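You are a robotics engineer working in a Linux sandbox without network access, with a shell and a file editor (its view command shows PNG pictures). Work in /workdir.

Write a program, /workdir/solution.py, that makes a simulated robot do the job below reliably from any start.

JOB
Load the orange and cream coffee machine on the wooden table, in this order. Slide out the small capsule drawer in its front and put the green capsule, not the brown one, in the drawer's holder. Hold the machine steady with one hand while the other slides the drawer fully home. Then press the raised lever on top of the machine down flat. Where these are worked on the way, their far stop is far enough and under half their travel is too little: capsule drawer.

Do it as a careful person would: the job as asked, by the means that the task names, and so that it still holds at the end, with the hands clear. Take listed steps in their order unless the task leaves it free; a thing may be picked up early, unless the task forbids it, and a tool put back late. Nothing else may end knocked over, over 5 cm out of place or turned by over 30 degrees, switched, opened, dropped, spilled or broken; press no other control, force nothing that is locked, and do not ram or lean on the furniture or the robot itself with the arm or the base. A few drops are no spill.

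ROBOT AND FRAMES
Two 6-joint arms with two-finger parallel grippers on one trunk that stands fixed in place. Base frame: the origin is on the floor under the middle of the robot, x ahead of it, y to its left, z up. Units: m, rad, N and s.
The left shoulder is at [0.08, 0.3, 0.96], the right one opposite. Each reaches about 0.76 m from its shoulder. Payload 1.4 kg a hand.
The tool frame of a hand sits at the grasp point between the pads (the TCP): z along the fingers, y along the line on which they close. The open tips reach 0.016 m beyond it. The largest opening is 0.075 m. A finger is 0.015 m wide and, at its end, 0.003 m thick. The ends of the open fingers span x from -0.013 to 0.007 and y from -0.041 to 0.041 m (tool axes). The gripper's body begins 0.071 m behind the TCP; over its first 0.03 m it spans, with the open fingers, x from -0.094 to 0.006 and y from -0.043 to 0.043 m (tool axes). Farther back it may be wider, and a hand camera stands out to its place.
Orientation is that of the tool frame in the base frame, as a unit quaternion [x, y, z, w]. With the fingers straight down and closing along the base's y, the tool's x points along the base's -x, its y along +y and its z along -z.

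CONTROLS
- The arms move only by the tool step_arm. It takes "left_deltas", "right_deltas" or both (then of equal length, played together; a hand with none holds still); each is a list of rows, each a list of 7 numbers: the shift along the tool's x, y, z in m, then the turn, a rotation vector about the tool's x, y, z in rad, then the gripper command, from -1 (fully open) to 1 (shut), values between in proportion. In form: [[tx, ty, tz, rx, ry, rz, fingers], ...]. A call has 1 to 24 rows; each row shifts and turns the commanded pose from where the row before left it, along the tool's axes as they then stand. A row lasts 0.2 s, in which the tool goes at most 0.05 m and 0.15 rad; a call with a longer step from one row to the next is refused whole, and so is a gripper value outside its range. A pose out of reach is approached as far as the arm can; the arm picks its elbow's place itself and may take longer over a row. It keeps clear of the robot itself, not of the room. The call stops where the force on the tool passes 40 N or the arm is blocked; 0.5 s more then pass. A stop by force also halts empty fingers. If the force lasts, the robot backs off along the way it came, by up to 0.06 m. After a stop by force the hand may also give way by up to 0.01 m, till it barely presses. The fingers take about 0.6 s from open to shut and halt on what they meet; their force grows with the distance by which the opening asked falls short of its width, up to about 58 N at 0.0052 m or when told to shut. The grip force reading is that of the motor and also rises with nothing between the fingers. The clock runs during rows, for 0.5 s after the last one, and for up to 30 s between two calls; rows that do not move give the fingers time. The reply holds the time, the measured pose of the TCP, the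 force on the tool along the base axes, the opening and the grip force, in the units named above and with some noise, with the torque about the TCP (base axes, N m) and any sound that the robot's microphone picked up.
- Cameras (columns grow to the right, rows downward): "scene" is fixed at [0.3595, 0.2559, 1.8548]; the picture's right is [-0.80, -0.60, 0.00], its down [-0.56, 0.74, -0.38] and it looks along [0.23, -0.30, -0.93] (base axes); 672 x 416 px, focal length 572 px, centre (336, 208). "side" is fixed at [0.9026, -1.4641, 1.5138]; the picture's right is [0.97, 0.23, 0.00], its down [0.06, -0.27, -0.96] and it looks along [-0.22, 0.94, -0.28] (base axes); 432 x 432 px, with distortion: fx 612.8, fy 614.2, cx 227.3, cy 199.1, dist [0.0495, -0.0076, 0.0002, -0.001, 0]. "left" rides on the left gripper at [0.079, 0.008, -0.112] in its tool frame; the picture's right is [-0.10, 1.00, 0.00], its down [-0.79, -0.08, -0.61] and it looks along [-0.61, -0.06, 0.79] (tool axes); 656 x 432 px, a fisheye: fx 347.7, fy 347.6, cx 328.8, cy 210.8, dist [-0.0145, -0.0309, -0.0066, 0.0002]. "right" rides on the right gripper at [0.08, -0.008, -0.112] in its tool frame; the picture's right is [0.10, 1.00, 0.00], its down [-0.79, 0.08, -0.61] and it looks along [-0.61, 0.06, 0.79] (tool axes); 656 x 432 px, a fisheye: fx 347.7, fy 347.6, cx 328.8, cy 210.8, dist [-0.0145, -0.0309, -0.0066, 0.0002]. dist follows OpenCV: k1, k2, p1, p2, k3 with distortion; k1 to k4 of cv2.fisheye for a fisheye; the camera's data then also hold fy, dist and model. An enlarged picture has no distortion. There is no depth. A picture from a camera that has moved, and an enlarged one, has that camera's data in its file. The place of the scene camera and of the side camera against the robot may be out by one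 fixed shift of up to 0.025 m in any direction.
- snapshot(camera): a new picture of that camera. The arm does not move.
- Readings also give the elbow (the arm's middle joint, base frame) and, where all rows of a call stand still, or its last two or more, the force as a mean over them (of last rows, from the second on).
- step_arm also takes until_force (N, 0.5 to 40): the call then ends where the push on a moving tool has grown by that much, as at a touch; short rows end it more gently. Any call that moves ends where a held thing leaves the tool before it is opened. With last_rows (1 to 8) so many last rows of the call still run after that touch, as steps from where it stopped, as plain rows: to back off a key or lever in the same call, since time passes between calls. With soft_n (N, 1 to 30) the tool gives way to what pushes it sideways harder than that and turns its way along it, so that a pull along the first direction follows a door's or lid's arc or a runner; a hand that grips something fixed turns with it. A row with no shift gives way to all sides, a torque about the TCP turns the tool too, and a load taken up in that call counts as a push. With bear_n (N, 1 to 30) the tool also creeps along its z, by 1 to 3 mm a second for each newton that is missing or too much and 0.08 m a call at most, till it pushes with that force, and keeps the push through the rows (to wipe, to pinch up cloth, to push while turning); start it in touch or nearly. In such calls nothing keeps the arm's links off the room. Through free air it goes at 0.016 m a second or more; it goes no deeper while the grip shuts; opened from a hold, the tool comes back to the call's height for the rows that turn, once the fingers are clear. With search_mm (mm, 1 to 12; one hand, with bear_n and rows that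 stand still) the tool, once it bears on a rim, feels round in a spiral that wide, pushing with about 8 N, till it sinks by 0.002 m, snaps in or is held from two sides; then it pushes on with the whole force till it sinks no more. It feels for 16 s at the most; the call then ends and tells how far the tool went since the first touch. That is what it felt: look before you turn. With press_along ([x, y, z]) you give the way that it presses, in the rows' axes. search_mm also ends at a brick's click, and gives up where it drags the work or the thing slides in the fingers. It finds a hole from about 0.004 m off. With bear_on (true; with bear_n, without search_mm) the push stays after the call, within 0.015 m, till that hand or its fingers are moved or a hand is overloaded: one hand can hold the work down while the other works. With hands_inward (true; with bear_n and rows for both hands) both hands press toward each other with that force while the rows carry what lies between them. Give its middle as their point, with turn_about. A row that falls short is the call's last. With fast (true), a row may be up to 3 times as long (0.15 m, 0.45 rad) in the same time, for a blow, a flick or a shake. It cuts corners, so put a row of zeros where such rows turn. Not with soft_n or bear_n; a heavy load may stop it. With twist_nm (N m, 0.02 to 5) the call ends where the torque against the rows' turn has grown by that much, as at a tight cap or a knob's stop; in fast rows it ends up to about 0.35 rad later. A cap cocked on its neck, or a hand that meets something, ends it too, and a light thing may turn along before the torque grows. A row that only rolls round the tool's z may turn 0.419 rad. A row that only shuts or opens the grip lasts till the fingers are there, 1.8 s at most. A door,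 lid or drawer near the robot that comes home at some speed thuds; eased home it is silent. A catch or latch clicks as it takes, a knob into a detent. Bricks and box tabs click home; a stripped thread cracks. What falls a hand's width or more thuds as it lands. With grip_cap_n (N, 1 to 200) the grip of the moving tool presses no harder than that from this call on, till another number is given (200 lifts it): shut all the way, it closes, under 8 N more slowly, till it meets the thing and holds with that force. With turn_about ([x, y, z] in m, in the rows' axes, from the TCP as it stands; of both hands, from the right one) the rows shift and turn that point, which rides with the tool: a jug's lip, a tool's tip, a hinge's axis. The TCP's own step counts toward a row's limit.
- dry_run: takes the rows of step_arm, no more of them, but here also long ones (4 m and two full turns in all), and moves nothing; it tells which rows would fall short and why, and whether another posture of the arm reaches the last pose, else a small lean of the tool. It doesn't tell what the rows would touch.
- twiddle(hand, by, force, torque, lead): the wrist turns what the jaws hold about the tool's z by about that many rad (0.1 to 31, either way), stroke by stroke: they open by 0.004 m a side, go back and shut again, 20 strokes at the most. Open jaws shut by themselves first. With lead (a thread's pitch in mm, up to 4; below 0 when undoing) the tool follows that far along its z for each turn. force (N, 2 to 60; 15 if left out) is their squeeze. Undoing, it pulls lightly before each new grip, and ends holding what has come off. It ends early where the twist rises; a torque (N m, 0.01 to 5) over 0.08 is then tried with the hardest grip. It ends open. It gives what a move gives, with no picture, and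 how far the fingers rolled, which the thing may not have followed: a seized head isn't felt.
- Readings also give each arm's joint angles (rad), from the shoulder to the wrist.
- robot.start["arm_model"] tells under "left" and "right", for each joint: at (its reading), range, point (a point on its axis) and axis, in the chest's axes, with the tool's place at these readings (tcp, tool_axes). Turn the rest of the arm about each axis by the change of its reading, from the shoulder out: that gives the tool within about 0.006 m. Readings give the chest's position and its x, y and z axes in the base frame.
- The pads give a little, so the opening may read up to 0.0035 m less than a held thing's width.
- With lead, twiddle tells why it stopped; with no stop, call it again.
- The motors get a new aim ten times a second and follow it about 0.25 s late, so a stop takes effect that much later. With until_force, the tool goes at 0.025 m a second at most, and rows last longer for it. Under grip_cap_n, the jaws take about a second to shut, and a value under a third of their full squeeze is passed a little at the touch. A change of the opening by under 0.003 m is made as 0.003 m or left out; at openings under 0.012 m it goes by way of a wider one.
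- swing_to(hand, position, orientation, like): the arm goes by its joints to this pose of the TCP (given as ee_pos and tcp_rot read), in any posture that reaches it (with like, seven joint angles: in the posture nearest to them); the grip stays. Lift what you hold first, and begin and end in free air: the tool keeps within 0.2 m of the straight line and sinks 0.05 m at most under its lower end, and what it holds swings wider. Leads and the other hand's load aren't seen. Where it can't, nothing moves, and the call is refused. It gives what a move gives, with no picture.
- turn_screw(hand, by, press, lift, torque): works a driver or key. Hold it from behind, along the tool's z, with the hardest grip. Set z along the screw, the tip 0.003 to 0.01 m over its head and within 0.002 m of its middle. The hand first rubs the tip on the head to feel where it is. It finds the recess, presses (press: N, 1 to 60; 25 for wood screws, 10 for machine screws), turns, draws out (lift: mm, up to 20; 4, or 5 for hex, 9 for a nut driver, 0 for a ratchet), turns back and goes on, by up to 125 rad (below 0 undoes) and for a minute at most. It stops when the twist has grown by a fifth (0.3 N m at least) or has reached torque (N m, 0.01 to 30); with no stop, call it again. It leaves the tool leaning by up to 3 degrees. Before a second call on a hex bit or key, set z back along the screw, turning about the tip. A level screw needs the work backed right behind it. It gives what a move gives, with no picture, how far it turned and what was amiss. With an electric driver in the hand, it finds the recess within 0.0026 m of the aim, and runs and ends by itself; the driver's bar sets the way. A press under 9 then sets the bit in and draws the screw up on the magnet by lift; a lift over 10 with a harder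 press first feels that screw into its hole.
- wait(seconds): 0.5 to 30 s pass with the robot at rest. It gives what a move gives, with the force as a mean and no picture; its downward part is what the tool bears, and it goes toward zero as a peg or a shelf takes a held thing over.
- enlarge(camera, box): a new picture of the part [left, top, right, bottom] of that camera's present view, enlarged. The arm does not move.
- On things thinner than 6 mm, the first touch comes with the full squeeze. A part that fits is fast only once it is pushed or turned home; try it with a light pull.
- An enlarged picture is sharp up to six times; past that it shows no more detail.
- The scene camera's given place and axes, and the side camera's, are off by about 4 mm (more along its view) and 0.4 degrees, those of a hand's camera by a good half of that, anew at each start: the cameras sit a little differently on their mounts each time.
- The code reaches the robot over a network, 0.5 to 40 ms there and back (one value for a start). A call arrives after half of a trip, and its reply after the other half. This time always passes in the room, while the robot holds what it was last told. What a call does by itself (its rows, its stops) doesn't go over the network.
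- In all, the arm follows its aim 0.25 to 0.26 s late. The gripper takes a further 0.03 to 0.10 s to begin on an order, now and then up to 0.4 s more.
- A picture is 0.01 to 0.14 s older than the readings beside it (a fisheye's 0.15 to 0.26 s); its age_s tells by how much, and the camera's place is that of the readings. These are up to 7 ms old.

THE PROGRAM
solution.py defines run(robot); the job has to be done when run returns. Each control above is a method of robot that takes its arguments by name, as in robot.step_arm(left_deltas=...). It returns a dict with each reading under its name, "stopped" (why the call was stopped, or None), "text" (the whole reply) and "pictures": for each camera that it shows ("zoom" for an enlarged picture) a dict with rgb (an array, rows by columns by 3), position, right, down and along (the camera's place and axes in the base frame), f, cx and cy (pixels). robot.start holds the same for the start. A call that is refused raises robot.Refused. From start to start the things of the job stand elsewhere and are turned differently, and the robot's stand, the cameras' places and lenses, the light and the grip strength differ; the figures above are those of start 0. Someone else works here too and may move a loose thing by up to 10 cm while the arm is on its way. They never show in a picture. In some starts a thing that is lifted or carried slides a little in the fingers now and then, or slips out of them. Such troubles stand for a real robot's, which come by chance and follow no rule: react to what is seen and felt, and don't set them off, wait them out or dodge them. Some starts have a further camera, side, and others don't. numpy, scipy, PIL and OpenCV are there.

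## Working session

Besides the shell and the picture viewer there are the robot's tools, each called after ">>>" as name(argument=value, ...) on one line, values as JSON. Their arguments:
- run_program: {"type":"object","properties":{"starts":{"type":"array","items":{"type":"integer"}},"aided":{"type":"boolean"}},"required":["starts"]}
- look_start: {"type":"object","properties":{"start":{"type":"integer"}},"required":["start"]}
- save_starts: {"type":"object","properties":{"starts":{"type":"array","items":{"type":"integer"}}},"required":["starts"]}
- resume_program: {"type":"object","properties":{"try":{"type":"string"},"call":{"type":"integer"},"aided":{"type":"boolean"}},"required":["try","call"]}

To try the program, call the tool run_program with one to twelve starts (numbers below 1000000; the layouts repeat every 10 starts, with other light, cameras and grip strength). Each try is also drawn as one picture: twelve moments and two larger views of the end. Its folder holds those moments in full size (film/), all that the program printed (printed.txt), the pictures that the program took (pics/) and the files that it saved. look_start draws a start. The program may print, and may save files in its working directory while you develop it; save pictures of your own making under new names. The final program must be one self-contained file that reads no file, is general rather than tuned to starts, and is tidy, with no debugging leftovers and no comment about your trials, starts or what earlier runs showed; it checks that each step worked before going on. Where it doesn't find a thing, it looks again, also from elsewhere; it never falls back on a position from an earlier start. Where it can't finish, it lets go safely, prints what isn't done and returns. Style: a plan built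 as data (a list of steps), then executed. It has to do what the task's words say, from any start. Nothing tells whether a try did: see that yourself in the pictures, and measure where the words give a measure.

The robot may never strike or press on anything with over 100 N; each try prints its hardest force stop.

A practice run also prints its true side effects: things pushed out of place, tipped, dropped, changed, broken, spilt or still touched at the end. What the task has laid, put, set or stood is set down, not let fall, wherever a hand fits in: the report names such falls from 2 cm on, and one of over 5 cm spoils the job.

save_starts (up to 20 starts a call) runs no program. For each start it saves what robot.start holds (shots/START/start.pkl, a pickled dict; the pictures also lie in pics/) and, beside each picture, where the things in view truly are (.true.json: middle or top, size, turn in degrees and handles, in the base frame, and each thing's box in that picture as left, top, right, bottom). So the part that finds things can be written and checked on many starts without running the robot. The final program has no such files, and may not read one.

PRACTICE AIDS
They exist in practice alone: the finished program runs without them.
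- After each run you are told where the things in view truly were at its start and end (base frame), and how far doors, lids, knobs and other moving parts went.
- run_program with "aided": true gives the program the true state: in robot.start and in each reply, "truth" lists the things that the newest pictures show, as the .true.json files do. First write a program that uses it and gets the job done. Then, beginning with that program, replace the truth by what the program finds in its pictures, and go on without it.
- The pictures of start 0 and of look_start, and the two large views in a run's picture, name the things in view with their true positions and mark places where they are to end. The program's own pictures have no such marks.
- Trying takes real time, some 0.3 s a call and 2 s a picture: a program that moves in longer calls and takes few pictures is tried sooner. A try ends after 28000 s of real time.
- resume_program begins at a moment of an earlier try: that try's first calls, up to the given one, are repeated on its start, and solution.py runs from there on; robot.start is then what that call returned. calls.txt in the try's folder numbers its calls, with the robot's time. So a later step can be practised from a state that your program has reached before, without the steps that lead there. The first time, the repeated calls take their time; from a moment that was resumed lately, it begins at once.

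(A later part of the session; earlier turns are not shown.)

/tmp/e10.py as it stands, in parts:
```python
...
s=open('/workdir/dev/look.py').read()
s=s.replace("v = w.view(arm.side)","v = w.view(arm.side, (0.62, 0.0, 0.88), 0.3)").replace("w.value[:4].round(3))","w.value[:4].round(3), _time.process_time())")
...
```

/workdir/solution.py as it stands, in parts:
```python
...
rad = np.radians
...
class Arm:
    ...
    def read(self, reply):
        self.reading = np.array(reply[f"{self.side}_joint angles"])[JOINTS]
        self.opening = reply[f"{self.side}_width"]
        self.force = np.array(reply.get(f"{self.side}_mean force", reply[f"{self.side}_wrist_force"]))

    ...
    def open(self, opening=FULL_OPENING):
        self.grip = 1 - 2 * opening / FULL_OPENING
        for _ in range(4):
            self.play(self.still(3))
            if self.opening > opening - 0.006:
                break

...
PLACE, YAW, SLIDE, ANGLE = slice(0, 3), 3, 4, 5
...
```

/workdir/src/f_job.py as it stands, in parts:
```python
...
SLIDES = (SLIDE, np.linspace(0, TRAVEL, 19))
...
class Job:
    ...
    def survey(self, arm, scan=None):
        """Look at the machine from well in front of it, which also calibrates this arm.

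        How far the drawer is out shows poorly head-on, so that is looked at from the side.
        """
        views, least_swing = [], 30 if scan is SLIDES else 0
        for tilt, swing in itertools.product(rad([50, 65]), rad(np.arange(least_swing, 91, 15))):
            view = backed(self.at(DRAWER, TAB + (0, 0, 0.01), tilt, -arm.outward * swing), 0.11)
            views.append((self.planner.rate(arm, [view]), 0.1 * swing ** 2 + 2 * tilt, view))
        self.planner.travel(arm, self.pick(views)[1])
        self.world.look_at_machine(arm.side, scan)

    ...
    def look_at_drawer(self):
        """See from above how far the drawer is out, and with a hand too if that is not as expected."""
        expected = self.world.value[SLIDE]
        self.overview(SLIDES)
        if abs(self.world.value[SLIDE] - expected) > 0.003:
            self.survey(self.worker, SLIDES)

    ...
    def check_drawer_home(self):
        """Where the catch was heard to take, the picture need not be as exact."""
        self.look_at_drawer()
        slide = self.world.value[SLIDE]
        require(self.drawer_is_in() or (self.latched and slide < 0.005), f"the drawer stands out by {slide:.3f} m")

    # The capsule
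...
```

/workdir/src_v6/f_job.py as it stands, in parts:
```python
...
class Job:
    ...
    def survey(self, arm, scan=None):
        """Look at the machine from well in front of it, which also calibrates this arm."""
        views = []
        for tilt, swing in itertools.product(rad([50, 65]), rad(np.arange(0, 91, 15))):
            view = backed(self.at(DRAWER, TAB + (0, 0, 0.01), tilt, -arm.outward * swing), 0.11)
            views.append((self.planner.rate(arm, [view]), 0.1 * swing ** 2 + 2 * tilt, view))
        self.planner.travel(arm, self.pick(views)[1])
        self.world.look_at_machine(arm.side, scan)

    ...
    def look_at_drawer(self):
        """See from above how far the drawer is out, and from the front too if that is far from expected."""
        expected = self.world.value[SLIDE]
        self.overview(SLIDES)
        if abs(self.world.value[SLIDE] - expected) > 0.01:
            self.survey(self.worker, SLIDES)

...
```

View /workdir/view/a.png

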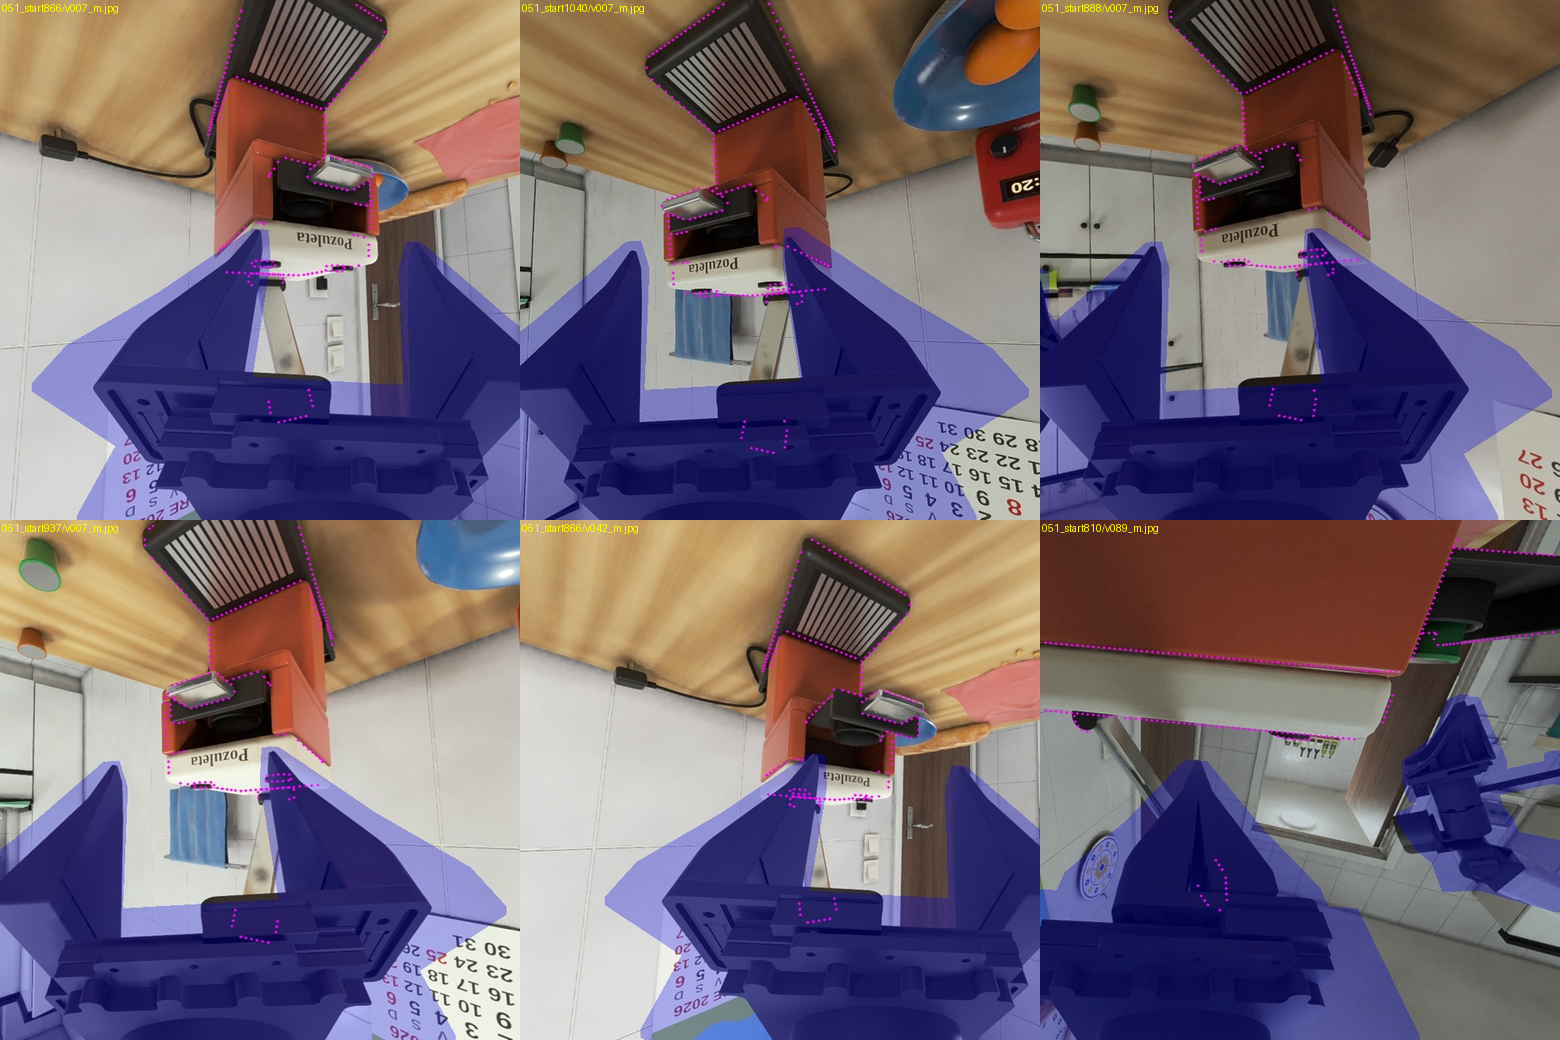

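```bash
cd /workdir && python3 - <<'E'
p='src/f_job.py'; s=open(p).read()
def rep(old,new):
    global s
    assert s.count(old)==1, old; s=s.replace(old,new)
rep('''        """Look at the machine from well in front of it, which also calibrates this arm.

        How far the drawer is out shows poorly head-on, so that is looked at from the side.
        """
        views, least_swing = [], 30 if scan is SLIDES else 0
        for tilt, swing in itertools.product(rad([50, 65]), rad(np.arange(least_swing, 91, 15))):
''','''        """Look at the machine from well in front of it, which also calibrates this arm."""
        views = []
        for tilt, swing in itertools.product(rad([50, 65]), rad(np.arange(0, 91, 15))):
''')
rep('''and with a hand too if that is not as expected."""''','''and from the front too if that is far from expected."""''')
rep("abs(self.world.value[SLIDE] - expected) > 0.003:","abs(self.world.value[SLIDE] - expected) > 0.01:")
rep('''(self.latched and slide < 0.005), f"the drawer stands out by {slide:.3f} m")
''','''(self.latched and slide < 0.01), f"the drawer stands out by {slide:.3f} m")
        self.world.value[SLIDE] = 0.0
''')
open(p,'w').write(s)
E
rm final_v5.py; sh dev/mk.sh && cp solution.py final_v6.py && diff final_v4.py solution.py
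```

```text
1295c1295,1296
<         require(self.drawer_is_in() or (self.latched and slide < 0.005), f"the drawer stands out by {slide:.3f} m")
---
>         require(self.drawer_is_in() or (self.latched and slide < 0.01), f"the drawer stands out by {slide:.3f} m")
>         self.world.value[SLIDE] = 0.0
```

>>> run_program(starts=[1040])

```text
start 1040: the program ran to its end; ended at 256 s after 160 calls; force stops 0; side effects: none; picture: runs/052_start1040/film.png
truly, at the start (base frame, m): capsule drawer middle [0.576, 0.042, 0.924], slid to 0.0 (shut 0.0, open 0.072); coffee capsule middle [0.506, -0.181, 0.764], turned -28.0 degrees; capsule holder top [0.599, 0.037, 0.924], turned -103.0 degrees; capsule coffee machine middle [0.687, 0.017, 0.871], turned -103.0 degrees; piercing lever middle [0.66, 0.023, 1.079], turned to 54.3 degrees (shut 0.0, open 55.0); crumb of crust middle [0.428, 0.244, 0.753], turned -46.0 degrees; crumb of crust middle [0.405, 0.228, 0.751], turned 22.0 degrees; crumb of crust middle [0.45, 0.224, 0.752], turned -113.0 degrees; crumb of crust middle [0.475, 0.24, 0.752], turned 180.0 degrees; coffee capsule middle [0.5, -0.24, 0.764], turned -180.0 degrees; napkin middle [0.477, 0.387, 0.751], its own corners [[0.62, 0.525, 0.751], [0.36, 0.532, 0.753], [0.345, 0.266, 0.751], [0.605, 0.259, 0.752]], 100% lying open; short coffee button middle [0.606, 0.075, 0.995], slid to -0.0 (shut 0.0, open 0.002); mandarin middle [0.708, 0.27, 0.779], turned 180.0 degrees; long coffee button middle [0.588, -0.001, 0.995], slid to -0.0 (shut 0.0, open 0.002); fruit bowl middle [0.75, 0.27, 0.779], turned -180.0 degrees; mandarin middle [0.763, 0.242, 0.778], turned 180.0 degrees
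truly, at the end (base frame, m): capsule drawer middle [0.575, 0.041, 0.924], slid to 0.0 (shut 0.0, open 0.072); coffee capsule middle [0.597, 0.038, 0.939], turned 23.0 degrees; capsule holder top [0.599, 0.036, 0.924], turned -103.0 degrees; capsule coffee machine middle [0.687, 0.016, 0.871], turned -103.0 degrees; piercing lever middle [0.621, 0.031, 1.003], turned to 0.4 degrees (shut 0.0, open 55.0); napkin middle [0.477, 0.387, 0.751], its own corners [[0.62, 0.525, 0.751], [0.36, 0.532, 0.753], [0.345, 0.266, 0.751], [0.605, 0.259, 0.752]], 100% lying open; crumb of crust middle [0.428, 0.244, 0.753], turned -46.0 degrees; crumb of crust middle [0.405, 0.228, 0.751], turned 22.0 degrees; crumb of crust middle [0.475, 0.24, 0.752], turned 180.0 degrees; coffee capsule middle [0.5, -0.24, 0.764], turned -180.0 degrees; short coffee button middle [0.605, 0.074, 0.995], slid to -0.0 (shut 0.0, open 0.002)
truly, parts that move: capsule drawer slides from 0 (shut) to 72 (open) mm: 0 at the start, 0 to 68.6 on the way, 0 at the end; piercing lever turns from 0 (shut) to 55 (open) degrees: 54.3 at the start, 0.4 to 54.5 on the way, 0.4 at the end; short coffee button slides from 0 (shut) to 2 (open) mm: -0 at the start, -0 to -0 on the way, -0 at the end; long coffee button slides from 0 (shut) to 2 (open) mm: -0 at the start, -0 to -0 on the way, -0 at the end
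Done: the capsule is in, the drawer is home and the lever is flat.
```

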